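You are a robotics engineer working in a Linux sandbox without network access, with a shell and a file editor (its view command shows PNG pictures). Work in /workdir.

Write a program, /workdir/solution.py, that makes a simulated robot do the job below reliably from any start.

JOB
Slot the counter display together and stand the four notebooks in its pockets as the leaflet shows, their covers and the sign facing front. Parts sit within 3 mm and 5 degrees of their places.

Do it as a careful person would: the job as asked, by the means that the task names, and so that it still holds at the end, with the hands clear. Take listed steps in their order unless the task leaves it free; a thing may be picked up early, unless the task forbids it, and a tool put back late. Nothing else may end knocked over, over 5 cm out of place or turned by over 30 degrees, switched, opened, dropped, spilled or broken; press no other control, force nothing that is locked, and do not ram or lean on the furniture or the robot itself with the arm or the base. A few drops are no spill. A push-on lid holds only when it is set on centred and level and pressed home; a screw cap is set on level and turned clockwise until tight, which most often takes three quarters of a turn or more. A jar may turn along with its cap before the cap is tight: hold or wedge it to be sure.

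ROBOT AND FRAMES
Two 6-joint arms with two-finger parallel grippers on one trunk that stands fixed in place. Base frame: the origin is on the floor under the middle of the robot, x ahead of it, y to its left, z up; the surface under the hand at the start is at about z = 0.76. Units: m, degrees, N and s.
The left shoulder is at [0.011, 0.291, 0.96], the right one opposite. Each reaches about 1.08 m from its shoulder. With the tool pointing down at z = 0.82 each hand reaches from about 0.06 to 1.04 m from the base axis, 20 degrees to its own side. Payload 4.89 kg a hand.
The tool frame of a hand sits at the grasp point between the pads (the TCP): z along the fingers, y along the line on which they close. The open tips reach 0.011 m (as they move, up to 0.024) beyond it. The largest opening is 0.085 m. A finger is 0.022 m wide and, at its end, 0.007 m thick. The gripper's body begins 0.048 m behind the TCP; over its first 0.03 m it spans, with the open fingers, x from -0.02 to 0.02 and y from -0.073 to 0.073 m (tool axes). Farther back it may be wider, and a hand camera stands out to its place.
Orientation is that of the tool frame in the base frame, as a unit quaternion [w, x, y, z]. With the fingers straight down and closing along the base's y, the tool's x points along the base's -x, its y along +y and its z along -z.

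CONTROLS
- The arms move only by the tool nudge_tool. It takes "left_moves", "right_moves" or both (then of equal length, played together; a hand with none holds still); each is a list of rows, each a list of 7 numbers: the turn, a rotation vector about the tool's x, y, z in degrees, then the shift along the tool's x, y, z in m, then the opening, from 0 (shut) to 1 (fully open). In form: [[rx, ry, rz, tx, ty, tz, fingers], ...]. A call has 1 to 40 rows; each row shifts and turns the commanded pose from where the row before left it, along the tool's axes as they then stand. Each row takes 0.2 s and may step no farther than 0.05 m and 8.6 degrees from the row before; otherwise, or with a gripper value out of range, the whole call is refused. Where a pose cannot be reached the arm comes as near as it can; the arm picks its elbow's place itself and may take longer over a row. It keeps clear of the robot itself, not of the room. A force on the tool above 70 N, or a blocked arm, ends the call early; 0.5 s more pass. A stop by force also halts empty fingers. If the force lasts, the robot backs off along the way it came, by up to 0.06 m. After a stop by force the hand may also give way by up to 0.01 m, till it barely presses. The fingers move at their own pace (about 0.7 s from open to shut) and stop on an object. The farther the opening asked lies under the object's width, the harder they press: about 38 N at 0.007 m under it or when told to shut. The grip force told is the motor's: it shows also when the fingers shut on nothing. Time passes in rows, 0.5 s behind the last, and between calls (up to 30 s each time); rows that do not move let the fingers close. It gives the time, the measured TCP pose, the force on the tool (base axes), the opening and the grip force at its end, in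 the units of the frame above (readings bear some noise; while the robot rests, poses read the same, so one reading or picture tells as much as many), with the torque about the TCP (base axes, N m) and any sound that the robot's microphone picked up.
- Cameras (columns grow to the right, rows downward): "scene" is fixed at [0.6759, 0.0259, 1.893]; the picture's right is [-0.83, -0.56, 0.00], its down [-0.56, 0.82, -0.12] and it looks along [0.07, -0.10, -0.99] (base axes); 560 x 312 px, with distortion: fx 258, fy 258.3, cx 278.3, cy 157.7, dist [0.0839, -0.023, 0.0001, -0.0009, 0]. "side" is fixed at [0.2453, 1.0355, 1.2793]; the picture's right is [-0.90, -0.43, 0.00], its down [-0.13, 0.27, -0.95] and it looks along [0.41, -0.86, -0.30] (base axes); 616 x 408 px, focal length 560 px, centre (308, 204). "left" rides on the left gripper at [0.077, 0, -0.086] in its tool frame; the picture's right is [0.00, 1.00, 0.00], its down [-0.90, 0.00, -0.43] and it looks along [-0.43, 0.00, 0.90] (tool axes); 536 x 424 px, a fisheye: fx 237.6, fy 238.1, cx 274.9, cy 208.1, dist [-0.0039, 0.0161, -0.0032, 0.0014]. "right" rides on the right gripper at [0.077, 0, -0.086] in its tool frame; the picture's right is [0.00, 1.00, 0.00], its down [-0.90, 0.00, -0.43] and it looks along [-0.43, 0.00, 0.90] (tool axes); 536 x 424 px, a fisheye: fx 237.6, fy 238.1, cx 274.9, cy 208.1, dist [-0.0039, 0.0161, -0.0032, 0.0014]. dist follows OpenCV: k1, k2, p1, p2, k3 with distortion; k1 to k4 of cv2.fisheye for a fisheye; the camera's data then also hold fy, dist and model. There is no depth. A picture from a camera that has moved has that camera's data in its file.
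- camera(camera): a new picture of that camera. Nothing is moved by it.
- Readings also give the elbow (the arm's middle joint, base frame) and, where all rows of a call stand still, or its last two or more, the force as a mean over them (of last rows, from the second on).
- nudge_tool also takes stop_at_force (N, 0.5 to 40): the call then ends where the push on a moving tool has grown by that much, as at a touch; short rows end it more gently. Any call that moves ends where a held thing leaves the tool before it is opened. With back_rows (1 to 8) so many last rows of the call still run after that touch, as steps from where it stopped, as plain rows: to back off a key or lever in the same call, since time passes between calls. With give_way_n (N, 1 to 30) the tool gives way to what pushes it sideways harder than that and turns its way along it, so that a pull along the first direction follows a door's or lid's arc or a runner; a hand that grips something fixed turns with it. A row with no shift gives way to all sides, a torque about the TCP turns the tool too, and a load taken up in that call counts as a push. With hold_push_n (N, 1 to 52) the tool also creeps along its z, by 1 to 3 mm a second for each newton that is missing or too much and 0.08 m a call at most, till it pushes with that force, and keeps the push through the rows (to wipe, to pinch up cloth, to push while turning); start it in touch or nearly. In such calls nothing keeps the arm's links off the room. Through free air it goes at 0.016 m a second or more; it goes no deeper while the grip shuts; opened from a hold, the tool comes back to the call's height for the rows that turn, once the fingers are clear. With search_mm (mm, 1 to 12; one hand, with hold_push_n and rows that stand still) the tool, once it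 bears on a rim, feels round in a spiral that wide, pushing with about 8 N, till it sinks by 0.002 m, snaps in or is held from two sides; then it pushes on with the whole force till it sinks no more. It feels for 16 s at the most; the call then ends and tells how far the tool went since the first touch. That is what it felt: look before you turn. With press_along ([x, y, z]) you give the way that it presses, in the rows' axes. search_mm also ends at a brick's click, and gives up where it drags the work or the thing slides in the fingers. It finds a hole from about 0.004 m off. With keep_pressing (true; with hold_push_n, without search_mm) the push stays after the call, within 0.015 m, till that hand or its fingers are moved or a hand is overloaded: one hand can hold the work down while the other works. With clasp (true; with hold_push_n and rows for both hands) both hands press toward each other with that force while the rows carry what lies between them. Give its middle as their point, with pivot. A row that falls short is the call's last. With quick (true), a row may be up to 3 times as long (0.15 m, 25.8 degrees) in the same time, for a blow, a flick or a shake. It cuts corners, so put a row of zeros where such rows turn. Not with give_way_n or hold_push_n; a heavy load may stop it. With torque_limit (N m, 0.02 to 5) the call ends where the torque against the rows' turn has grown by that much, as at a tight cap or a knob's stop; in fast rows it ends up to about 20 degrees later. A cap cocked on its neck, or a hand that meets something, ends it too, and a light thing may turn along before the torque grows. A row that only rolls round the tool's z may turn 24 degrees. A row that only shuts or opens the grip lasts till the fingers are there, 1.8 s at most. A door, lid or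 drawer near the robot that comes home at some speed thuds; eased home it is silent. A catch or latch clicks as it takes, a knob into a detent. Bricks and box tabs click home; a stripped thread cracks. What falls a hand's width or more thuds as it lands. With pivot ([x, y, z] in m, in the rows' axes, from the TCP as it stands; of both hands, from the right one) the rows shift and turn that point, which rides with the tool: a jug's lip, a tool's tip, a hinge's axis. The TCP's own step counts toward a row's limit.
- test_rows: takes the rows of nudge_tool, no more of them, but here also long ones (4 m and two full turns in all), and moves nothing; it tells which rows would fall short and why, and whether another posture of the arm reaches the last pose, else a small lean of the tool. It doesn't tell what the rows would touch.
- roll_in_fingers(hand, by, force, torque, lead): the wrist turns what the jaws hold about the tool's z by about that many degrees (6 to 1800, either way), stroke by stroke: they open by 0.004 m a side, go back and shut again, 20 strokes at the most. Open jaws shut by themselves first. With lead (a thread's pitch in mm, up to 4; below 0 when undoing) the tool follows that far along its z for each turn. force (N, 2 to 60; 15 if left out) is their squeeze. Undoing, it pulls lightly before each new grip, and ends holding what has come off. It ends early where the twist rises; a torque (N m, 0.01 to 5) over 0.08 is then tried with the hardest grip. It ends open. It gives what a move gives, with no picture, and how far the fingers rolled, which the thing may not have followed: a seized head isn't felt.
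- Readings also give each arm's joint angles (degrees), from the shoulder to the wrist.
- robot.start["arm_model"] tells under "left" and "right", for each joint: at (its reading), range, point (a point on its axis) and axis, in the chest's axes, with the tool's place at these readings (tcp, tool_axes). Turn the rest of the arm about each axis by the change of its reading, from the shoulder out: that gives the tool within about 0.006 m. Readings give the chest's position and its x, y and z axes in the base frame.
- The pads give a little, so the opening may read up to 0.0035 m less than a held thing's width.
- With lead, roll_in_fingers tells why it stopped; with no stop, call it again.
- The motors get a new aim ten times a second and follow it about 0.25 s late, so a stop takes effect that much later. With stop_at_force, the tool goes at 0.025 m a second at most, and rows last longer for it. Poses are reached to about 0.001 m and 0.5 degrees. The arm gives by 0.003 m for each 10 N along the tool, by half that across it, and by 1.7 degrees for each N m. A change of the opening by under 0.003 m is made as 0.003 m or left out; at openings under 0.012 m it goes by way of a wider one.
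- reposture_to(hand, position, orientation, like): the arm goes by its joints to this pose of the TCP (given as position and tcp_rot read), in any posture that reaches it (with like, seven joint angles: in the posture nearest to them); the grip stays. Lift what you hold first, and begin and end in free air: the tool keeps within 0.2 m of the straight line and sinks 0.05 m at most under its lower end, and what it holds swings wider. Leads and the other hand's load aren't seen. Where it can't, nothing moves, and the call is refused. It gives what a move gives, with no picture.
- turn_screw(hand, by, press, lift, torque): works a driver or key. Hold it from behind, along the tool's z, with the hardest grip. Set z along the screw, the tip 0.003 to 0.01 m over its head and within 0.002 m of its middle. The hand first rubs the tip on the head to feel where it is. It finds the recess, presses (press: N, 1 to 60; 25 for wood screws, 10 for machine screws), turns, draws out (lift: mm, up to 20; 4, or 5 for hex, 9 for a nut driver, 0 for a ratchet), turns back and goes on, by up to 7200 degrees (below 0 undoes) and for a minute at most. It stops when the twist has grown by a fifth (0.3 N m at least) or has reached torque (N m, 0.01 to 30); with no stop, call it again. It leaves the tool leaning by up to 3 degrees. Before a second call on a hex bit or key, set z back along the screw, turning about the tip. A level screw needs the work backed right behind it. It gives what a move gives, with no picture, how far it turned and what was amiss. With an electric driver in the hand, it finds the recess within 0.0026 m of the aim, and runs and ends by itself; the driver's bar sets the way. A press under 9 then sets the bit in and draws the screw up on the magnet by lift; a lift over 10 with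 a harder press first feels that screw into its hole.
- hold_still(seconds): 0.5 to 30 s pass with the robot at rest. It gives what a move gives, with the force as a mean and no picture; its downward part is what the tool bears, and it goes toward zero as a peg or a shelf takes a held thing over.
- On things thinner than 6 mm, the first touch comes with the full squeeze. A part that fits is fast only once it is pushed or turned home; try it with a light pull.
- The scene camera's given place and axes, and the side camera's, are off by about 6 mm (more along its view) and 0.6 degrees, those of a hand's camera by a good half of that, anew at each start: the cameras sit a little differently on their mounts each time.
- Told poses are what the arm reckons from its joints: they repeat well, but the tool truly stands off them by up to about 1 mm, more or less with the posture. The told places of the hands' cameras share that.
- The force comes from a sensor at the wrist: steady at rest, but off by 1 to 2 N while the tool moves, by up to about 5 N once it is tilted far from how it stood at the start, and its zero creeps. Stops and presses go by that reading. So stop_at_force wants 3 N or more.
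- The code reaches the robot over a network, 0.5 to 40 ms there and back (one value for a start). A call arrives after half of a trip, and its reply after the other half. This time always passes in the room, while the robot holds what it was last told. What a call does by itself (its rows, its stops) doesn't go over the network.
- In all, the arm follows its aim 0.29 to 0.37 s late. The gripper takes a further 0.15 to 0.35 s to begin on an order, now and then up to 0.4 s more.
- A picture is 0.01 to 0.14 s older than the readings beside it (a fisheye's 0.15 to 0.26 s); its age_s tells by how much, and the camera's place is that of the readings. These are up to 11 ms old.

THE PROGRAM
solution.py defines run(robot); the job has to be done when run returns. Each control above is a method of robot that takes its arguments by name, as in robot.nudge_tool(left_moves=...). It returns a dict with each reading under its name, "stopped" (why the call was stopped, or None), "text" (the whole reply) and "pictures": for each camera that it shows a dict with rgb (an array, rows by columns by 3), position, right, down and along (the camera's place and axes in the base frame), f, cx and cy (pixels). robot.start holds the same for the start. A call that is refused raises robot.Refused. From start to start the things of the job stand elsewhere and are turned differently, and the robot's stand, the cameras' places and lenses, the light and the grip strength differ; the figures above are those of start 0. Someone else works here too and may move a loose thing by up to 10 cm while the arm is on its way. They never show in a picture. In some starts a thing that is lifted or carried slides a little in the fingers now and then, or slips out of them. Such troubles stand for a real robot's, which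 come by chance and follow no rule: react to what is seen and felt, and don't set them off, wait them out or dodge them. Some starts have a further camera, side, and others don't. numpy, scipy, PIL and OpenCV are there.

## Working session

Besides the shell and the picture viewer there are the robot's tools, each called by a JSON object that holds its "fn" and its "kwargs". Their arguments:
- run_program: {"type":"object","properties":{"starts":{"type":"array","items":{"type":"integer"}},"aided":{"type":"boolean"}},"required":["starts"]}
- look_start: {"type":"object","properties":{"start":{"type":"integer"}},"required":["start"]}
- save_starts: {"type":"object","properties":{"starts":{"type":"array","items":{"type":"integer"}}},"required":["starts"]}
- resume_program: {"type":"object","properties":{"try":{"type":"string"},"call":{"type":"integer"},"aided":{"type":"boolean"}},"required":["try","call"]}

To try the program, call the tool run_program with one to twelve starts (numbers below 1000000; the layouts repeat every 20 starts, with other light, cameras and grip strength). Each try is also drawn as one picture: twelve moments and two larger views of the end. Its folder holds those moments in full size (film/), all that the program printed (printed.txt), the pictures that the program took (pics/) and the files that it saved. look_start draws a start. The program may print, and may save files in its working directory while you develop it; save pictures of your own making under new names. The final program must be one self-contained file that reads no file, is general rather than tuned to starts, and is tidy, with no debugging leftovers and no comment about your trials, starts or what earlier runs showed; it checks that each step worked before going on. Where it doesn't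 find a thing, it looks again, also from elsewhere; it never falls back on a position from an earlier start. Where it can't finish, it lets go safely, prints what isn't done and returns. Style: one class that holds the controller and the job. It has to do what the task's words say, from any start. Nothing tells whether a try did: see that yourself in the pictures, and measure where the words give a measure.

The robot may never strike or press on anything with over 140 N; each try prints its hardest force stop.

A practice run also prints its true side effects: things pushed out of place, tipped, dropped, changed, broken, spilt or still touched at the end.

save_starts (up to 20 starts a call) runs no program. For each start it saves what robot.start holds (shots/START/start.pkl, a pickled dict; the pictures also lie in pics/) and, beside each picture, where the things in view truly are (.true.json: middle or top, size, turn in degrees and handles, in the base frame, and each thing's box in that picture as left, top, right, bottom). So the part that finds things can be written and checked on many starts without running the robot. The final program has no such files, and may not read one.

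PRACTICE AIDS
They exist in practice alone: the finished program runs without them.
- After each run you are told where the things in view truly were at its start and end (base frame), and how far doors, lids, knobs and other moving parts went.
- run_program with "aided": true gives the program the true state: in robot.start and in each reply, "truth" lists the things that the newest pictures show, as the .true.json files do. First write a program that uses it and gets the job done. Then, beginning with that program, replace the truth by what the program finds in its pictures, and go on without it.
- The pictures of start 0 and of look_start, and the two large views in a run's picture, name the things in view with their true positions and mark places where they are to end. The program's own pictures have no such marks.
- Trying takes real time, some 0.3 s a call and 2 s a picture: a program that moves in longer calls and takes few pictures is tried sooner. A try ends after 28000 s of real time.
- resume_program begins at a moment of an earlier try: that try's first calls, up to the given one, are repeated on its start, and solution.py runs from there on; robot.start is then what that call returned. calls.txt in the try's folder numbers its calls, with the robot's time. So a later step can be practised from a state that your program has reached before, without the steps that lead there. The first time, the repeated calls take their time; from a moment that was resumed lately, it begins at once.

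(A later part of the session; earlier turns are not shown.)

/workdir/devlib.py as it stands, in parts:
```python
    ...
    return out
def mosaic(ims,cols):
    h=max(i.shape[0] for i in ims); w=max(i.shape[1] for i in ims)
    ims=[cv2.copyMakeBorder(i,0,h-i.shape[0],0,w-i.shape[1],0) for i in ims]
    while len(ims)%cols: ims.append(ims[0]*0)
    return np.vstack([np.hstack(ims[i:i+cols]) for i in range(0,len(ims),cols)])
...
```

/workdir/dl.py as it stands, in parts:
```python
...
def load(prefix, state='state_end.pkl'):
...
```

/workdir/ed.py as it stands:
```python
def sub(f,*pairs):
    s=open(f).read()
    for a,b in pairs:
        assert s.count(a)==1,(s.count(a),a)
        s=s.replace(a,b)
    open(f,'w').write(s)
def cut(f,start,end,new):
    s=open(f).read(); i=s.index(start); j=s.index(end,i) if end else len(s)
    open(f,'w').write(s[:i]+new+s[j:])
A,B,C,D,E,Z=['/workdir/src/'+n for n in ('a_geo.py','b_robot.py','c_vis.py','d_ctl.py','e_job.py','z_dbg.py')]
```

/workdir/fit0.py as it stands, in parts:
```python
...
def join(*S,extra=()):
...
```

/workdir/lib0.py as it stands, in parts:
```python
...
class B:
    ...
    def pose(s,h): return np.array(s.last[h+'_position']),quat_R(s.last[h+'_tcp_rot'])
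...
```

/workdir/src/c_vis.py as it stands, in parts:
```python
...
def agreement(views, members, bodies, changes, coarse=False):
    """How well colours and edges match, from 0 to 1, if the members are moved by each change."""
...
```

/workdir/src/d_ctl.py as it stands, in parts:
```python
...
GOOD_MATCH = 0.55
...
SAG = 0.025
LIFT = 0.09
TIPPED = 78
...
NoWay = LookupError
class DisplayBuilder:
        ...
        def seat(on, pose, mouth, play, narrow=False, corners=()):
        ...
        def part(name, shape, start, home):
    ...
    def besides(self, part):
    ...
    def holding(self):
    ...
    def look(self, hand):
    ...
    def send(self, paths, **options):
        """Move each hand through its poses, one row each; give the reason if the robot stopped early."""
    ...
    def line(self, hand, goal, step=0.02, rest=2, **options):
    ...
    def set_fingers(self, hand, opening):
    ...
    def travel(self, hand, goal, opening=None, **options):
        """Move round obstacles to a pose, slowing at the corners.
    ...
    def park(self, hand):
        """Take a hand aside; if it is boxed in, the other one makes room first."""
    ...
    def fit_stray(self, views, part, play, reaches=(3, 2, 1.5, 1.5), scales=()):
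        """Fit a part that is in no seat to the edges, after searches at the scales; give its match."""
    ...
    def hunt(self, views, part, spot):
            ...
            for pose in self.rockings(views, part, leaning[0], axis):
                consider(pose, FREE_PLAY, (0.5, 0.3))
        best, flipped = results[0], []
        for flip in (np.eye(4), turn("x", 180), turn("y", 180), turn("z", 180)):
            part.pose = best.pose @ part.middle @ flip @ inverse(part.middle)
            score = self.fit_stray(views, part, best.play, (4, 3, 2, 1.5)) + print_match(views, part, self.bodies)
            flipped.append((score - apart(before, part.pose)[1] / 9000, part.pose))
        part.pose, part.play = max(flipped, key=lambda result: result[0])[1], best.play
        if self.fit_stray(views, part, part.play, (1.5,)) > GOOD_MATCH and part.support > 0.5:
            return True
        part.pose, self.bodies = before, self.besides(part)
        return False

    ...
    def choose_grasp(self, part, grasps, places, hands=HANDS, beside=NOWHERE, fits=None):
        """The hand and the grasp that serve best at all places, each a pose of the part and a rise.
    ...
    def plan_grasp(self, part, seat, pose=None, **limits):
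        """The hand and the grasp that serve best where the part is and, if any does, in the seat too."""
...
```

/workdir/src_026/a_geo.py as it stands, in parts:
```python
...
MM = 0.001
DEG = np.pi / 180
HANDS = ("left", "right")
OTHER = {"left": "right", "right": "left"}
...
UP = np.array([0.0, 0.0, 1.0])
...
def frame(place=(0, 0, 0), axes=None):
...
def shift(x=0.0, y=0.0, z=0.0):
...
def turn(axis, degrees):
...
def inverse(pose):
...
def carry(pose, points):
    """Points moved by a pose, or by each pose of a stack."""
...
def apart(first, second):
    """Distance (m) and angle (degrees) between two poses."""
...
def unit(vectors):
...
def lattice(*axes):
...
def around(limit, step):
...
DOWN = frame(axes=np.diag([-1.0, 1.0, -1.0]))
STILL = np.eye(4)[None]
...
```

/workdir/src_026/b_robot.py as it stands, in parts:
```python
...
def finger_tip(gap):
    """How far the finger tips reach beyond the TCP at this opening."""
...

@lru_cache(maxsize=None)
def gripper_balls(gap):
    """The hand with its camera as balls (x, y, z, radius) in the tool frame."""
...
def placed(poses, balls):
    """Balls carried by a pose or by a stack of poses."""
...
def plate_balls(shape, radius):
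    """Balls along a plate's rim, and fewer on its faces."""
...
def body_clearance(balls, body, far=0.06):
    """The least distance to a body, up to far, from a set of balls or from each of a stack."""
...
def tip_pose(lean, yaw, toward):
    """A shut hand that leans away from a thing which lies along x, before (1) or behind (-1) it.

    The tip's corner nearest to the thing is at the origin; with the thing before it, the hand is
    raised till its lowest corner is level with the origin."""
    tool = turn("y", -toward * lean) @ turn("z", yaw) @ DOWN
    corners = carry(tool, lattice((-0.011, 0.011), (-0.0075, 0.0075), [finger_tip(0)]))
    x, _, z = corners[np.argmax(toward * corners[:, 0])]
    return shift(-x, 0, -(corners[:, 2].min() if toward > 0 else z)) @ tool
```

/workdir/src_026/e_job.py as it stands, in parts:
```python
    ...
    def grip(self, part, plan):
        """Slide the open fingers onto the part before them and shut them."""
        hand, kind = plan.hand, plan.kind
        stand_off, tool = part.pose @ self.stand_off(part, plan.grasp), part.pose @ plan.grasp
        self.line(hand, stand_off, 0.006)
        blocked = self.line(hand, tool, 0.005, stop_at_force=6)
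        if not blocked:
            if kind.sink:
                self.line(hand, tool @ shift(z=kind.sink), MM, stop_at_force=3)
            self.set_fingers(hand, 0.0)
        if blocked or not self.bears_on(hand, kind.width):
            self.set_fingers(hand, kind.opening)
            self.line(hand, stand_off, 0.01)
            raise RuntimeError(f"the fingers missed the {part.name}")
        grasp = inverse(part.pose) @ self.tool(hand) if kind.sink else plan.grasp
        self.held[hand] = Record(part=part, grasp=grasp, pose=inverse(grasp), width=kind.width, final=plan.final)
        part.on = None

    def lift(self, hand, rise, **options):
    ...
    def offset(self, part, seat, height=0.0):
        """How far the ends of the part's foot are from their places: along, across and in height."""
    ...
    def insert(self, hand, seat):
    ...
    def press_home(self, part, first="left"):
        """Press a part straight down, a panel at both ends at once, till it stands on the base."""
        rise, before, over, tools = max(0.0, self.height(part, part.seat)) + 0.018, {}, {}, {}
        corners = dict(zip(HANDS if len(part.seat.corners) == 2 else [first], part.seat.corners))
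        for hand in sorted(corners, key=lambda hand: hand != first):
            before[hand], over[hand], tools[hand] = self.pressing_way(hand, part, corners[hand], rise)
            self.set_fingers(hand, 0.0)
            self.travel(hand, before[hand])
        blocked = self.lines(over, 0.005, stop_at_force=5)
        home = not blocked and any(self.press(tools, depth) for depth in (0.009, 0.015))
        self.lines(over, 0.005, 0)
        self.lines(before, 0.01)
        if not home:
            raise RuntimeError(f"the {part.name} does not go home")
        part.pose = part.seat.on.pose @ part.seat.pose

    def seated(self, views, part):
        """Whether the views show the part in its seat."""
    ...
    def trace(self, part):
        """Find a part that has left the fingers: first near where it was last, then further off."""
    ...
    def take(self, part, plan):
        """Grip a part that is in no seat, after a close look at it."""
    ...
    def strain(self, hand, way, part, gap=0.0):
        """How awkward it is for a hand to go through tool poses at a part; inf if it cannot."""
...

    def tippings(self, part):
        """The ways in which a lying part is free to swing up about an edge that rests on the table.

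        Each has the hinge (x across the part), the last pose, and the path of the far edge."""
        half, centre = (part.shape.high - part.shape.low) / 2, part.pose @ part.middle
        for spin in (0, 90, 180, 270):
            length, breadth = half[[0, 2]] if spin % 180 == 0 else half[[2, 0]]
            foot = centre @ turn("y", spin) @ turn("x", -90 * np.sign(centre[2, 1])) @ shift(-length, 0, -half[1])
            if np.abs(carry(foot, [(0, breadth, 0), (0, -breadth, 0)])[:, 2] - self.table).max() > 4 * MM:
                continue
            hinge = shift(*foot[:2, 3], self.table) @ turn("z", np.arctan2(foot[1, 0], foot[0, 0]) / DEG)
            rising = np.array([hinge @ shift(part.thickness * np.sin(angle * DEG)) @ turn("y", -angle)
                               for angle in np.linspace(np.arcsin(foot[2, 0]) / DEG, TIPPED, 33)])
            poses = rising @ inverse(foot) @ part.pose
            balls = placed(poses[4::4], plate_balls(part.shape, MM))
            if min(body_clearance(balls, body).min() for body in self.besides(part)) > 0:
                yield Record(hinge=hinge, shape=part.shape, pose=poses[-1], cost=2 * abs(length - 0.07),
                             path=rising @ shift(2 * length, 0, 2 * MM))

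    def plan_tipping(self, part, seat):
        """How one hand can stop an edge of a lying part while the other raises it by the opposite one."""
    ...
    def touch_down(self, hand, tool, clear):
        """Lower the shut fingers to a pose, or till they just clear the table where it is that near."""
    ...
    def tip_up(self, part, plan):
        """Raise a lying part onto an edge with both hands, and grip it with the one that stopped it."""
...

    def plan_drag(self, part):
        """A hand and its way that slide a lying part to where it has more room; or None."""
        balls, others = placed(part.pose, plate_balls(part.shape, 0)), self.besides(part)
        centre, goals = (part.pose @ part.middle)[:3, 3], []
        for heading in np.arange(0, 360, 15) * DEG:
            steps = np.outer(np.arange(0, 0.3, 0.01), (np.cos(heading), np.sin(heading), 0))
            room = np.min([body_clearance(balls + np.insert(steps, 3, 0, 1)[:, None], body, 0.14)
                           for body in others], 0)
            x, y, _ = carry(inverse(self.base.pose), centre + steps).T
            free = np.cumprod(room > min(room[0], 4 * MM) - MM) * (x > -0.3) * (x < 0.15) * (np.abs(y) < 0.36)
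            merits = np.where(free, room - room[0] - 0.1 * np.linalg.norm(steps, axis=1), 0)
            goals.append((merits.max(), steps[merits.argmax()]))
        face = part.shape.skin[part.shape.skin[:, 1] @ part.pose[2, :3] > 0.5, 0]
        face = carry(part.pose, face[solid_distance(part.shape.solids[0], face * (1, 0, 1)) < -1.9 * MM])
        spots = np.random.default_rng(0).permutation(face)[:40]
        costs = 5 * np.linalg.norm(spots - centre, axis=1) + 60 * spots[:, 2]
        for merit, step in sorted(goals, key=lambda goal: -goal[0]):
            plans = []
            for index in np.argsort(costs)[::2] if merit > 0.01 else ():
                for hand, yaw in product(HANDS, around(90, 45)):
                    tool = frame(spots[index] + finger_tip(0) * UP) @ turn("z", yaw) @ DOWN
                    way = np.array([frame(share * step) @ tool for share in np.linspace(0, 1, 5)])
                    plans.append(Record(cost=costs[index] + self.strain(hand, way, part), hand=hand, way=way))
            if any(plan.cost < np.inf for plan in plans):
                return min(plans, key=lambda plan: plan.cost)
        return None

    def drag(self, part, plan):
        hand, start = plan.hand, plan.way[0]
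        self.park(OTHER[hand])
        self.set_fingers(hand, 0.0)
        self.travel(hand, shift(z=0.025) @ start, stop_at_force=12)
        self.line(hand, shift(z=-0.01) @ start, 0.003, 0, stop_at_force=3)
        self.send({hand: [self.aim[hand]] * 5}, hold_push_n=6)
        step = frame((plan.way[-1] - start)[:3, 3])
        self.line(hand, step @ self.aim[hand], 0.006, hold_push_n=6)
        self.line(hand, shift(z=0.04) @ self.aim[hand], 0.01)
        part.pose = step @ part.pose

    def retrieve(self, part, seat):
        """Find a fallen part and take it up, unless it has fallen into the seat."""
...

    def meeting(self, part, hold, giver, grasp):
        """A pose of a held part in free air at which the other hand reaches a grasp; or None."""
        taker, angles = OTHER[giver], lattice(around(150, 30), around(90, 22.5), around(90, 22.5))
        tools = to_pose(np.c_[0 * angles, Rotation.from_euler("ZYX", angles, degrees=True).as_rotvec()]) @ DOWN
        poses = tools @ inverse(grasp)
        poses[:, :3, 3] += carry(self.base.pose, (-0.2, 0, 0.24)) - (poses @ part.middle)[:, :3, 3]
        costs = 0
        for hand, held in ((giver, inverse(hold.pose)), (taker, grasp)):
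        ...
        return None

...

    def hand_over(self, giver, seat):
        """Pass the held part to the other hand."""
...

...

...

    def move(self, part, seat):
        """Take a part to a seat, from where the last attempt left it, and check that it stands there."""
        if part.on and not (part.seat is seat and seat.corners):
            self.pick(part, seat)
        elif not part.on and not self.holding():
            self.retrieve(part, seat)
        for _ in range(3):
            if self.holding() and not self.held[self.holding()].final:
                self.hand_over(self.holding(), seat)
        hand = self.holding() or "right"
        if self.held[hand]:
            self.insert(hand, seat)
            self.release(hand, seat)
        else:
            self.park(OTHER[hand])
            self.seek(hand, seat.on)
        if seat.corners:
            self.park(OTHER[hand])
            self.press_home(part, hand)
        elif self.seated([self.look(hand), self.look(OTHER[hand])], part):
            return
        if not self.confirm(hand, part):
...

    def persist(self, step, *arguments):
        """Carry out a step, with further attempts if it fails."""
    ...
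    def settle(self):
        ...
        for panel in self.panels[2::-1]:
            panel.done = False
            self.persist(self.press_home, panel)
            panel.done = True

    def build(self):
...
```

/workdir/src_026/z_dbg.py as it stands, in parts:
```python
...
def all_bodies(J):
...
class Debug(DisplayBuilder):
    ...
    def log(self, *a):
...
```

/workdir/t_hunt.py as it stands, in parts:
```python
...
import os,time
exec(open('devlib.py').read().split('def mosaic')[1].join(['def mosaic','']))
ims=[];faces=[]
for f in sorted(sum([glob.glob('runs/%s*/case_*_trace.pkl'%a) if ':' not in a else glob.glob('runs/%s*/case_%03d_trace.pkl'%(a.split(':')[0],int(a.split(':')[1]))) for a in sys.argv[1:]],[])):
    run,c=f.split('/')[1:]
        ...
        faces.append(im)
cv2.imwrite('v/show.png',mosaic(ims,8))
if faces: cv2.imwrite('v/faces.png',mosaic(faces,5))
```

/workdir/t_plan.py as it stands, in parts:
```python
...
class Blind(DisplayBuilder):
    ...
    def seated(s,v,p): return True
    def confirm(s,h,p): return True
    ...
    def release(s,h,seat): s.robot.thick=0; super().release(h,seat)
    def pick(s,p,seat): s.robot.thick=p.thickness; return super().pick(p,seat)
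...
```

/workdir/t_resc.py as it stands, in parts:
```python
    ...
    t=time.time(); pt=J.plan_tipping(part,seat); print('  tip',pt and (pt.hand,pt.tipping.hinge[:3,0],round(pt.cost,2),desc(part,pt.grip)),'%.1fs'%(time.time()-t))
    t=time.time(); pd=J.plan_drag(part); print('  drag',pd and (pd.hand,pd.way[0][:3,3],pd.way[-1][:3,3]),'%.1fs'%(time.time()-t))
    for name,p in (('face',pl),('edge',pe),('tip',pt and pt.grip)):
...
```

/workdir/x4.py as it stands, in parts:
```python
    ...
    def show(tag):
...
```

View /workdir/v/faces.png

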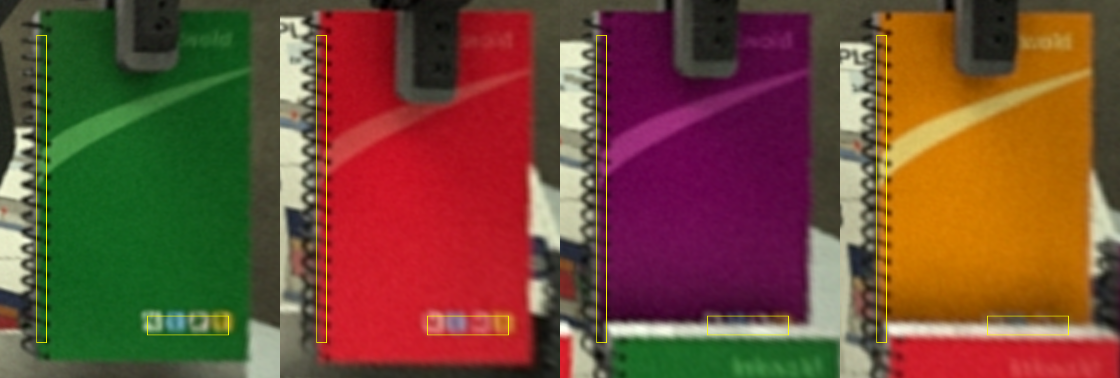

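```bash
cd /workdir && cat > /tmp/e2.py <<'E'
from ed import *
cut(E,"    def plan_drag(self, part):","    def meeting(self",'''    def plan_drag(self, part):
        """A hand and its way that slide a part, by its highest spots, to where it has more room; or None."""
        balls, others = placed(part.pose, plate_balls(part.shape, 0)), self.besides(part)
        goals = []
        for heading in np.arange(0, 360, 15) * DEG:
            steps = np.outer(np.arange(0, 0.3, 0.01), (np.cos(heading), np.sin(heading), 0))
            moved = balls + np.insert(steps, 3, 0, 1)[:, None]
            room = np.min([body_clearance(moved, body, 0.14) for body in others]
                          + [self.table_room(moved[..., :3]) + 0.08], 0)
            free = np.cumprod(room > min(room[0], 4 * MM) - 1.5 * MM)
            merits = np.where(free, room - room[0] - 0.1 * np.linalg.norm(steps, axis=1), 0)
            goals.append((merits.max(), steps[merits.argmax()]))
        skin, centre = carry(part.pose, part.shape.skin[:, 0]), (part.pose @ part.middle)[:3, 3]
        skin = skin[skin[:, 2] > skin[:, 2].max() - 1.5 * MM]
        spots = [skin[np.linalg.norm(skin - centre - aside, axis=1).argmin()]
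                 for aside in lattice(around(0.03, 0.03), around(0.03, 0.03), [0])]
        tools = [turn("y", -lean) @ turn("x", tilt) @ turn("z", yaw) @ DOWN @ shift(z=-finger_tip(0))
                 for lean, tilt, yaw in lattice((0, 15, 30), (0, -20, 20), around(90, 45))]
        for merit, step in sorted(goals, key=lambda goal: -goal[0])[:8]:
            plans = []
            for spot, tool, hand in product(spots, tools, HANDS) if merit > 0.01 else ():
                cost = 8 * np.linalg.norm(spot - centre) + np.arccos(-tool[2, 2])
                if all(cost < plan.cost for plan in plans):
                    way = np.array([frame(spot + share * step) @ tool for share in np.linspace(0, 1, 5)])
                    plans.append(Record(cost=cost + self.strain(hand, way, part), hand=hand, way=way))
            if any(plan.cost < np.inf for plan in plans):
                return min(plans, key=lambda plan: plan.cost)
        return None

    def drag(self, part, plan):
        hand, start, step = plan.hand, plan.way[0], (plan.way[-1] - plan.way[0])[:3, 3]
        self.park(OTHER[hand])
        self.set_fingers(hand, 0.0)
        self.travel(hand, shift(z=0.03) @ start, stop_at_force=12)
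        self.line(hand, shift(z=-8 * MM) @ start, 0.003, 0, stop_at_force=3)
        shares = np.clip(np.linspace(-0.1, 1.1, 36), 0, 1)
        self.send({hand: [frame(share * step - 4 * MM * UP) @ self.aim[hand] for share in shares]},
                  stop_at_force=25)
        self.line(hand, shift(z=0.04) @ self.aim[hand], 0.01)
        part.pose = frame(step / 2) @ part.pose

    def rests_in(self, part, seat):
        """Whether a part is in its place in a seat or, in a snug one, only needs pressing home."""
        limits = (4 * MM, 4 * MM, seat.mouth - 8 * MM) if seat.corners else (2.5 * MM, 3 * MM, 3 * MM)
        return np.all(self.offset(part, seat) < limits) and apart(seat.on.pose @ seat.pose, part.pose)[1] < 4

    def retrieve(self, part, seat):
        """Find a stray part and take it up, unless it rests in the seat or where it came from."""
        for _ in range(3):
            self.trace(part)
            for place in (seat, part.seat):
                if self.rests_in(part, place):
                    part.on, part.seat = place.on, place
                    return
            plan = self.plan_grasp(part, seat)
            if not plan.hand:
                plan = self.choose_grasp(part, part.edges, [(part.pose, LIFT)])
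            if plan.hand:
                self.park(OTHER[plan.hand])
                self.take(part, plan)
            elif plan := self.plan_tipping(part, seat):
                self.tip_up(part, plan)
            elif plan := self.plan_drag(part):
                self.drag(part, plan)
                continue
            else:
                break
            return self.lift(plan.hand, LIFT, stop_at_force=8)
        raise NoWay(f"the {part.name} cannot be taken up")

''')
sub(E,('''    def tippings(self, part):''','''    def table_room(self, points):
        """How far a set of points, or each of a stack, is inside the working space round the base."""
        x, y, _ = np.moveaxis(carry(inverse(self.base.pose), points), -1, 0)
        return np.minimum(np.minimum(x + 0.42, 0.3 - x), 0.5 - np.abs(y)).min(-1)

    def tippings(self, part):'''),
('''            if np.abs(carry(foot, [(0, breadth, 0), (0, -breadth, 0)])[:, 2] - self.table).max() > 4 * MM:
                continue
''','''            ends = carry(foot, [(0, breadth, 0), (0, -breadth, 0)])
            if np.abs(ends[:, 2] - self.table).max() > 4 * MM or self.table_room(ends) < 0:
                continue
'''))
cut(E,"    def move(self, part, seat):","    def persist(self",'''    def move(self, part, seat):
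        """Take a part to a seat, from where the last attempt left it, and check that it stands there."""
        if not part.on and not self.holding():
            self.retrieve(part, seat)
        if part.on and part.seat is not seat:
            self.pick(part, seat)
        for _ in range(3):
            if self.holding() and not self.held[self.holding()].final:
                self.hand_over(self.holding(), seat)
        hand = self.holding() or "right"
        if self.held[hand]:
            self.insert(hand, seat)
            self.release(hand, seat)
            if not seat.corners and self.seated([self.look(hand), self.look(OTHER[hand])], part):
                return
        self.park(OTHER[hand])
        if (seat.corners and not self.press_home(part, hand)) or not self.confirm(hand, part):
            part.on = None
            raise RuntimeError(f"the {part.name} does not sit right")

''')
sub(E,('''        if not home:
            raise RuntimeError(f"the {part.name} does not go home")
        part.pose = part.seat.on.pose @ part.seat.pose
''','''        part.pose = part.seat.on.pose @ part.seat.pose
        return home
'''),
('''        """Press a part straight down, a panel at both ends at once, till it stands on the base."""''','''        """Press a part straight down, a panel at both ends at once; tell whether it stands on the base."""'''),
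('''            self.line(hand, stand_off, 0.01)
            raise RuntimeError(f"the fingers missed the {part.name}")
        grasp = inverse(part.pose) @ self.tool(hand) if kind.sink else plan.grasp
        self.held[hand] = Record(part=part, grasp=grasp, pose=inverse(grasp), width=kind.width, final=plan.final)
        part.on = None
''','''            self.line(hand, stand_off, 0.01)
            raise RuntimeError(f"the fingers missed the {part.name}")
        grasp = inverse(part.pose) @ self.tool(hand) if kind.sink else plan.grasp
        self.held[hand] = Record(part=part, grasp=grasp, pose=inverse(grasp), width=kind.width, final=plan.final)
'''),
('''        self.line(hand, stand_off, 0.006)
        blocked =''','''        self.line(hand, stand_off, 0.006)
        part.on = None
        blocked ='''),
('''            panel.done = False
            self.persist(self.press_home, panel)
            panel.done = True
''','''            if not self.persist(self.press_home, panel):
                panel.on, panel.done = None, False
                self.persist(self.move, panel, panel.home)
                panel.done = True
'''))
sub(D,("LIFT = 0.09","LIFT = 0.11"),
("        if self.fit_stray(views, part, part.play, (1.5,)) > GOOD_MATCH and part.support > 0.5:\n            return True\n        part.pose, self.bodies","        self.fit_stray(views, part, part.play, (1.5,))\n        if agreement(views, [part], self.bodies, STILL).min() > 0.45 and part.support > 0.45:\n            return True\n        part.pose, self.bodies"))
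E
python3 /tmp/e2.py && python3 build.py && export OMP_NUM_THREADS=1 OPENBLAS_NUM_THREADS=1 && rm -f runs/024_start3/*.pose runs/024_start11/*.pose && (timeout 570 python3 t_resc.py 021_start14 024_start3:40 024_start3:57 024_start19 > /tmp/h0.txt 2>&1 & timeout 570 python3 t_resc.py 023_start9:16 023_start9:40 023_start9:48 024_start11:42 027_start9:16 027_start9:55 027_start9:57 > /tmp/h1.txt 2>&1; wait); cat /tmp/h0.txt /tmp/h1.txt
```

```text
2464 lines
== 021_start14 012 green notebook [ 0.42 -0.07  0.76] normal [-0.  0.  1.] up [-0.99 -0.1   0.  ] base [0.75 0.02]
  face none 0.8s
  edge none 0.0s
  tip ('left', array([ 0.1 , -0.99,  0.  ]), np.float64(0.47), 'left [  0.   0. 122.] z[-0.71  0.   -0.71] c5.5 final False') 0.8s
  drag ('left', array([ 0.42, -0.07,  0.79]), array([0.47, 0.02, 0.79])) 0.1s
     tip over right [-48.   0.  98.] z[ 0.26  0.   -0.97] c1.4 final True 1.1s
== 021_start14 015 purple notebook [ 0.57 -0.35  0.81] normal [-0.    0.01 -1.  ] up [ 0.97 -0.24 -0.  ] base [0.75 0.02]
  face none 1.2s
  edge none 0.0s
  tip None 0.0s
  drag ('right', array([ 0.54, -0.33,  0.83]), array([ 0.41, -0.1 ,  0.83])) 0.3s
== 021_start14 018 left cheek [0.89 0.07 0.76] normal [ 0.  0. -1.] up [ 0.96 -0.28  0.  ] base [0.75 0.02]
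  face none 0.4s
  edge none 0.0s
  tip None 0.4s
  drag None 0.1s
== 021_start14 021 low panel [0.55 0.08 0.76] normal [0. 0. 1.] up [-1.    0.01  0.  ] base [0.75 0.02]
  face none 0.6s
  edge right [-80.  19.  28.] z[ 0. -1.  0.] c0.3 final False 0.0s
  tip ('right', array([0.01, 1.  , 0.  ]), np.float64(0.44), 'right [ 0.  0. 55.] z[ 0.26  0.   -0.97] c0.5 final True') 0.8s
  drag ('right', array([0.55, 0.08, 0.79]), array([0.49, 0.08, 0.79])) 0.1s
     edge over left [ 0.  0. 55.] z[ 0.  0. -1.] c0.1 final True 0.1s
== 021_start14 024 medium panel [0.51 0.29 0.76] normal [-0.  0. -1.] up [0.96 0.27 0.  ] base [0.75 0.02]
  face none 0.7s
  edge right [ 40. -13.  40.] z[0. 1. 0.] c0.3 final False 0.0s
  tip ('right', array([-0.27,  0.96,  0.  ]), np.float64(0.8), 'right [0. 0. 4.] z[0.71 0.   0.71] c6.2 final False') 1.7s
  drag ('right', array([0.51, 0.29, 0.79]), array([0.46, 0.2 , 0.79])) 0.1s
     edge over left [-10.   0.  80.] z[ 0.  0. -1.] c0.1 final True 0.1s
     tip over left [ 0.  0. 80.] z[ 0.  0. -1.] c0.0 final True 0.0s
== 024_start19 022 middle cheek [0.89 0.   0.77] normal [-0.25 -0.01 -0.97] up [ 0.95  0.19 -0.24] base [ 0.8  -0.03]
  face none 0.7s
  edge right [  0. -19.  -5.] z[-0.    0.94  0.34] c0.7 final False 0.0s
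  tip None 0.0s
  drag ('right', array([ 0.85, -0.03,  0.81]), array([ 0.85, -0.28,  0.81])) 0.8s
     edge over left [ 6.  0. 80.] z[ 0.26  0.   -0.97] c0.2 final True 0.1s
== 024_start3 040 medium panel [0.69 0.03 0.8 ] normal [ 0.87  0.01 -0.49] up [0.49 0.   0.87] base [0.75 0.02]
  face none 1.4s
  edge none 0.0s
  tip None 0.2s
  drag None 12.5s
== 024_start3 057 medium panel [0.69 0.03 0.79] normal [ 0.81 -0.   -0.59] up [ 0.59 -0.    0.81] base [0.75 0.02]
  face left [-120.    0.   72.] z[ 0.26  0.   -0.97] c6.8 final False 1.3s
  edge none 0.0s
  tip None 0.2s
  drag ('right', array([0.69, 0.03, 0.85]), array([ 0.53, -0.01,  0.85])) 1.7s
     face over right [-20.   0.  84.] z[ 0.  0. -1.] c0.6 final True 0.2s
== 023_start9 016 left cheek [ 0.66 -0.21  0.76] normal [0. 0. 1.] up [ 0.27 -0.96  0.  ] base [ 0.75 -0.03]
  face none 0.5s
  edge none 0.0s
  tip ('right', array([-0.27,  0.96,  0.  ]), np.float64(0.34), 'right [-6.  0. 40.] z[0.87 0.   0.5 ] c6.2 final False') 0.7s
  drag ('left', array([ 0.66, -0.21,  0.79]), array([ 0.51, -0.21,  0.79])) 0.1s
     tip over left [36.  0. 88.] z[ 0.  0. -1.] c0.4 final True 0.4s
== 023_start9 040 tall panel [ 0.5  -0.03  0.76] normal [0. 0. 1.] up [-1.   -0.07  0.  ] base [ 0.75 -0.03]
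  face none 0.6s
  edge none 0.0s
  tip ('left', array([ 0.07, -1.  ,  0.  ]), np.float64(0.44), 'left [ 0.  0. 69.] z[-0.26  0.   -0.97] c0.5 final True') 0.7s
  drag ('left', array([ 0.5 , -0.03,  0.79]), array([0.46, 0.04, 0.79])) 0.1s
== 023_start9 048 sign [0.53 0.08 0.76] normal [0.02 0.   1.  ] up [-0.83 -0.55  0.02] base [ 0.76 -0.03]
  face none 0.5s
  edge none 0.0s
  tip None 0.1s
  drag None 0.1s
== 024_start11 042 right cheek [ 0.8  -0.1   0.78] normal [-0.   -0.02 -1.  ] up [ 0.17  0.99 -0.02] base [ 0.75 -0.03]
  face none 0.9s
  edge right [  0. -20.   1.] z[0. 1. 0.] c0.2 final False 0.0s
  tip None 0.0s
  drag ('right', array([ 0.77, -0.13,  0.81]), array([ 0.86, -0.04,  0.81])) 1.3s
     edge over left [ 6.  0. 80.] z[ 0.26  0.   -0.97] c0.2 final True 0.1s
== 027_start9 016 left cheek [ 0.65 -0.18  0.77] normal [-0.2  -0.07  0.98] up [ 0.9  -0.41  0.15] base [ 0.75 -0.03]
  face none 0.7s
  edge left [ 0. 20.  4.] z[ 0. -1.  0.] c0.3 final False 0.0s
  tip None 0.0s
  drag ('right', array([ 0.71, -0.16,  0.81]), array([ 0.57, -0.24,  0.81])) 0.7s
     edge over right [ 6.  0. 80.] z[ 0.  0. -1.] c0.1 final True 0.1s
== 027_start9 055 sign [ 0.4  -0.03  0.76] normal [0. 0. 1.] up [-1.    0.01  0.  ] base [ 0.75 -0.03]
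  face none 0.8s
  edge none 0.0s
  tip ('right', array([-1.  ,  0.01,  0.  ]), np.float64(0.51), 'right [100.   0. 205.] z[-0.26  0.   -0.97] c0.8 final True') 0.4s
  drag ('left', array([ 0.4 , -0.03,  0.79]), array([ 0.47, -0.03,  0.79])) 0.1s
== 027_start9 057 sign [ 0.37 -0.03  0.76] normal [ 0. -0.  1.] up [-1.    0.07  0.  ] base [ 0.75 -0.03]
  face none 0.8s
  edge none 0.0s
  tip ('right', array([-1.  ,  0.07,  0.  ]), np.float64(0.43), 'right [100.   0. 221.] z[-0.26  0.   -0.97] c0.7 final True') 0.4s
  drag ('left', array([ 0.37, -0.03,  0.79]), array([ 0.47, -0.09,  0.79])) 0.2s
```

```bash
cd /workdir && cat > t_top.py <<'E'
from dl import *
import os
exec(open('devlib.py').read().split('def mosaic')[1].join(['def mosaic','']))
ims=[]
for a in sys.argv[1:]:
    run,c=a.split(':'); f=glob.glob('runs/%s*/case_%03d_trace.pkl'%(run,int(c)))[0]
    J,d=load(f.split('/')[1],f.split('/')[2]); part=[p for p in J.parts if p.name==d['body']][0]
    J.bodies=J.besides(part)+[part]; cache=f.replace('.pkl','.pose')
    part.pose=pickle.load(open(cache,'rb')) if os.path.exists(cache) else d['after']['bodies'][S.all_bodies(J).index(part) if 0 else [i for i,b in enumerate(S.all_bodies(J)) if b is part][0]]['pose']
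    im=np.full((430,600,3),255,np.uint8); b0=J.base.pose[:3,3]
    for b in J.bodies:
        P=S.carry(b.pose,b.shape.skin[:,0])-b0
        for x,y,z in P: cv2.circle(im,(int(300-y*550),int(180-x*550)),1,(0,0,255) if b is part else (int(min(255,z*2000)),120,0),-1)
    balls=S.placed(part.pose,S.plate_balls(part.shape,0))
    print(a,{b.name:round(float(S.body_clearance(balls,b))*1000,1) for b in J.besides(part) if S.body_clearance(balls,b)<0.03},'leaflet',J.leaflet.pose[:2,3]-b0[:2])
    cv2.putText(im,a,(5,420),0,0.5,(0,0,0)); ims.append(im)
cv2.imwrite('v/show.png',mosaic(ims,2))
E
python3 t_top.py 021_start14:18 023_start9:48 024_start3:40 024_start19:22
```

```text
021_start14:18 {'base': 24.6, 'leaflet': 18.8} leaflet [0.19 0.04]
023_start9:48 {'base': 19.8, 'tall panel': -0.5} leaflet [0.21 0.04]
024_start3:40 {'base': 4.5, 'low panel': 4.9, 'left cheek': 7.4, 'middle cheek': 5.0, 'right cheek': 2.7} leaflet [ 0.22 -0.07]
024_start19:22 {'base': 3.4, 'leaflet': 23.9} leaflet [0.18 0.07]
```

View /workdir/v/show.png

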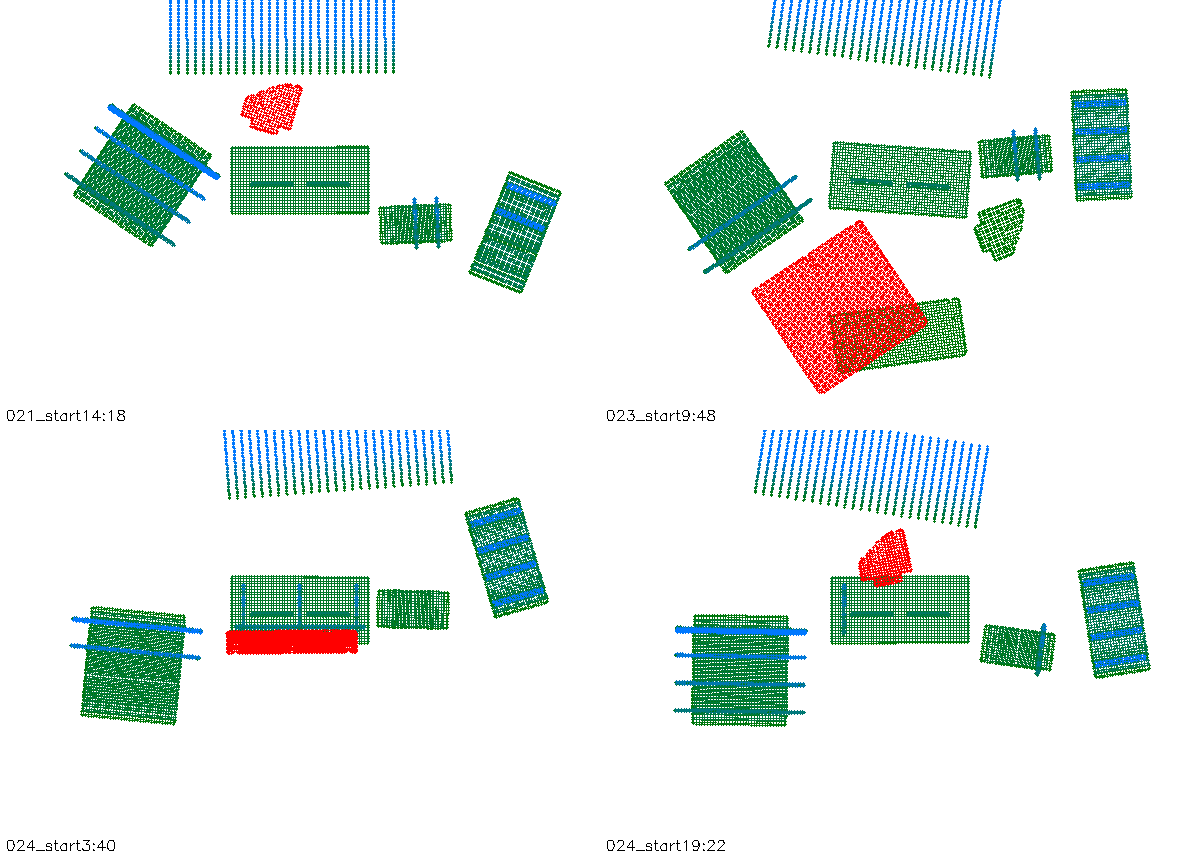

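```bash
cd /workdir && cat > /tmp/e3.py <<'E'
from ed import *
cut(E,"    def plan_drag(self, part):","    def rests_in(self",'''    def escapes(self, part):
        """Straight moves over the table that give a part more room, the best first."""
        balls, moves = placed(part.pose, plate_balls(part.shape, 0)), []
        for heading in np.arange(0, 360, 7.5) * DEG:
            steps = np.outer(np.arange(0, 0.36, 0.01), (np.cos(heading), np.sin(heading), 0))
            moved = balls + np.insert(steps, 3, 0, 1)[:, None]
            room = np.min([body_clearance(moved, body, 0.14) for body in self.besides(part)]
                          + [self.table_room(moved[..., :3]) + 0.08], 0)
            free = np.cumprod(room > min(room[0], 4 * MM) - 1.5 * MM)
            merits = np.where(free, room - room[0] - 0.05 * np.linalg.norm(steps, axis=1), 0)
            moves.append((merits.max(), steps[merits.argmax()]))
        return [step for merit, step in sorted(moves, key=lambda move: -move[0]) if merit > 5 * MM]

    def finger_spots(self, part, heading):
        """Where finger tips can move a part along: on its highest spots, pressing, or behind its rim.

        Gives the spot, how far to press there, and a cost."""
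        skin, centre = carry(part.pose, part.shape.skin[:, 0]), (part.pose @ part.middle)[:3, 3]
        top = skin[skin[:, 2] > skin[:, 2].max() - 1.5 * MM]
        for aside in lattice(around(0.03, 0.03), around(0.03, 0.03), [0]):
            spot = top[np.linalg.norm(top - centre - aside, axis=1).argmin()]
            yield spot, 4 * MM, 8 * np.linalg.norm(spot - centre)
        for aside in around(0.016, 0.016):
            lane = skin[np.abs((skin - centre) @ np.cross(UP, heading) - aside) < 6 * MM]
            if len(lane):
                x, y, z = lane[(lane @ heading).argmin()] - 0.02 * heading
                yield np.array([x, y, max(self.table, z - 8 * MM)]), -MM, 0.5 + 15 * abs(aside)

    def plan_slide(self, part):
        """A hand and its way that slide a part to where it has more room; or None."""
        tools = [turn("y", -lean) @ turn("x", tilt) @ turn("z", yaw) @ DOWN @ shift(z=-finger_tip(0))
                 for lean, tilt, yaw in lattice((0, 15, 30), (0, -20, 20), around(90, 45))]
        tools = [shift(z=-carry(tool, TIP_CORNERS)[:, 2].min()) @ tool for tool in tools]
        for step in self.escapes(part):
            best = Record(cost=np.inf)
            for spot, press, cost in self.finger_spots(part, unit(step)):
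                line = np.linspace(spot, spot + step, 8)
                tips = np.insert(line + 9 * MM * UP, 3, 9 * MM, 1)
                if min(body_clearance(tips, body) for body in self.besides(part)) < 4 * MM:
                    continue
                for tool, hand in product(tools, HANDS):
                    total = cost + np.arccos(-tool[2, 2])
                    if total < best.cost:
                        total += self.strain(hand, np.array([frame(point) @ tool for point in line]), part)
                    if total < best.cost:
                        best = Record(cost=total, hand=hand, start=frame(spot) @ tool, step=step, press=press)
            if best.cost < np.inf:
                return best
        return None

    def slide(self, part, plan):
        hand, shares = plan.hand, np.clip(np.linspace(-0.1, 1.1, 36), 0, 1)
        self.park(OTHER[hand])
        self.touch_down(hand, plan.start, 0.0)
        way = [frame(share * plan.step - plan.press * UP) @ self.aim[hand] for share in shares]
        self.send({hand: way}, stop_at_force=25 if plan.press > 0 else 6)
        self.line(hand, shift(z=0.04) @ self.aim[hand], 0.01)
        part.pose = frame(plan.step / 2) @ part.pose

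''')
sub(E,("self.plan_drag(part):\n                self.drag(part, plan)","self.plan_slide(part):\n                self.slide(part, plan)"))
sub(B,('''@lru_cache(maxsize=None)
def gripper_balls''','''TIP_CORNERS = lattice((-0.011, 0.011), (-0.0075, 0.0075), [finger_tip(0)])


@lru_cache(maxsize=None)
def gripper_balls'''),
("carry(tool, lattice((-0.011, 0.011), (-0.0075, 0.0075), [finger_tip(0)]))","carry(tool, TIP_CORNERS)"))
cut(Z,"    def drag(self","    def hand_over",'''    def slide(self, part, plan):
        self.log('!!! slide', plan.hand, plan.start[:3, 3] / MM, plan.start[:3, 2], plan.step / MM, plan.press)
        super().slide(part, plan)

''')
sub('/workdir/t_resc.py',("pd=J.plan_drag(part); print('  drag',pd and (pd.hand,pd.way[0][:3,3],pd.way[-1][:3,3]),","pd=J.plan_slide(part); print('  slide',pd and (pd.hand,pd.start[:3,3],pd.start[:3,2],pd.step,pd.press),"))
E
python3 /tmp/e3.py && python3 build.py && export OMP_NUM_THREADS=1 OPENBLAS_NUM_THREADS=1 && rm -f runs/021*/*.pose runs/023*/*.pose && (timeout 570 python3 t_resc.py 021_start14:15 021_start14:18 024_start3:40 024_start19 > /tmp/h0.txt 2>&1 & timeout 570 python3 t_resc.py 023_start9:16 023_start9:48 024_start11:42 027_start9:57 > /tmp/h1.txt 2>&1; wait); cat /tmp/h0.txt /tmp/h1.txt | grep -v over
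```

```text
2485 lines
== 021_start14 015 purple notebook [ 0.57 -0.35  0.81] normal [-0.    0.01 -1.  ] up [ 0.97 -0.24 -0.  ] base [0.75 0.02]
  face none 1.5s
  edge none 0.0s
  tip None 0.0s
  slide ('right', array([ 0.54, -0.33,  0.83]), array([ 0.,  0., -1.]), array([-0.12,  0.3 ,  0.  ]), 0.004) 0.4s
== 021_start14 018 left cheek [0.89 0.07 0.76] normal [ 0.  0. -1.] up [ 0.96 -0.28  0.  ] base [0.75 0.02]
  face none 0.5s
  edge none 0.0s
  tip None 0.3s
  slide ('right', array([0.88, 0.07, 0.79]), array([ 0.24,  0.34, -0.91]), array([-0.  , -0.35,  0.  ]), 0.004) 0.4s
== 024_start19 022 middle cheek [0.89 0.   0.77] normal [-0.25 -0.01 -0.97] up [ 0.95  0.19 -0.24] base [ 0.8  -0.03]
  face none 0.8s
  edge right [  0. -19.  -5.] z[-0.    0.94  0.34] c0.7 final False 0.0s
  tip None 0.0s
  slide ('right', array([ 0.85, -0.03,  0.81]), array([ 0.,  0., -1.]), array([-0.  , -0.25,  0.  ]), 0.004) 2.0s
== 024_start3 040 medium panel [0.69 0.03 0.8 ] normal [ 0.87  0.01 -0.49] up [0.49 0.   0.87] base [0.75 0.02]
  face none 1.6s
  edge none 0.0s
  tip None 0.1s
  slide None 0.6s
== 023_start9 016 left cheek [ 0.66 -0.21  0.76] normal [0. 0. 1.] up [ 0.27 -0.96  0.  ] base [ 0.75 -0.03]
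  face none 0.6s
  edge none 0.0s
  tip ('right', array([-0.27,  0.96,  0.  ]), np.float64(0.34), 'right [-6.  0. 40.] z[0.87 0.   0.5 ] c6.2 final False') 0.6s
  slide ('right', array([ 0.66, -0.21,  0.79]), array([ 0.,  0., -1.]), array([-0.13, -0.05,  0.  ]), 0.004) 0.3s
== 023_start9 048 sign [0.53 0.08 0.76] normal [0.02 0.   1.  ] up [-0.83 -0.55  0.02] base [ 0.76 -0.03]
  face none 0.5s
  edge none 0.0s
  tip None 0.1s
  slide ('left', array([ 0.59, -0.04,  0.78]), array([ 0.,  0., -1.]), array([-0.08,  0.18,  0.  ]), -0.001) 0.8s
== 024_start11 042 right cheek [ 0.8  -0.1   0.78] normal [-0.   -0.02 -1.  ] up [ 0.17  0.99 -0.02] base [ 0.75 -0.03]
  face none 1.0s
  edge right [  0. -20.   1.] z[0. 1. 0.] c0.2 final False 0.0s
  tip None 0.0s
  slide ('right', array([ 0.79, -0.11,  0.81]), array([ 0.24,  0.34, -0.91]), array([0.1 , 0.13, 0.  ]), 0.004) 1.7s
== 027_start9 057 sign [ 0.37 -0.03  0.76] normal [ 0. -0.  1.] up [-1.    0.07  0.  ] base [ 0.75 -0.03]
  face none 0.8s
  edge none 0.0s
  tip ('right', array([-1.  ,  0.07,  0.  ]), np.float64(0.43), 'right [100.   0. 221.] z[-0.26  0.   -0.97] c0.7 final True') 0.5s
  slide ('left', array([ 0.37, -0.03,  0.79]), array([ 0.,  0., -1.]), array([ 0.1 , -0.06,  0.  ]), 0.004) 0.3s
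```

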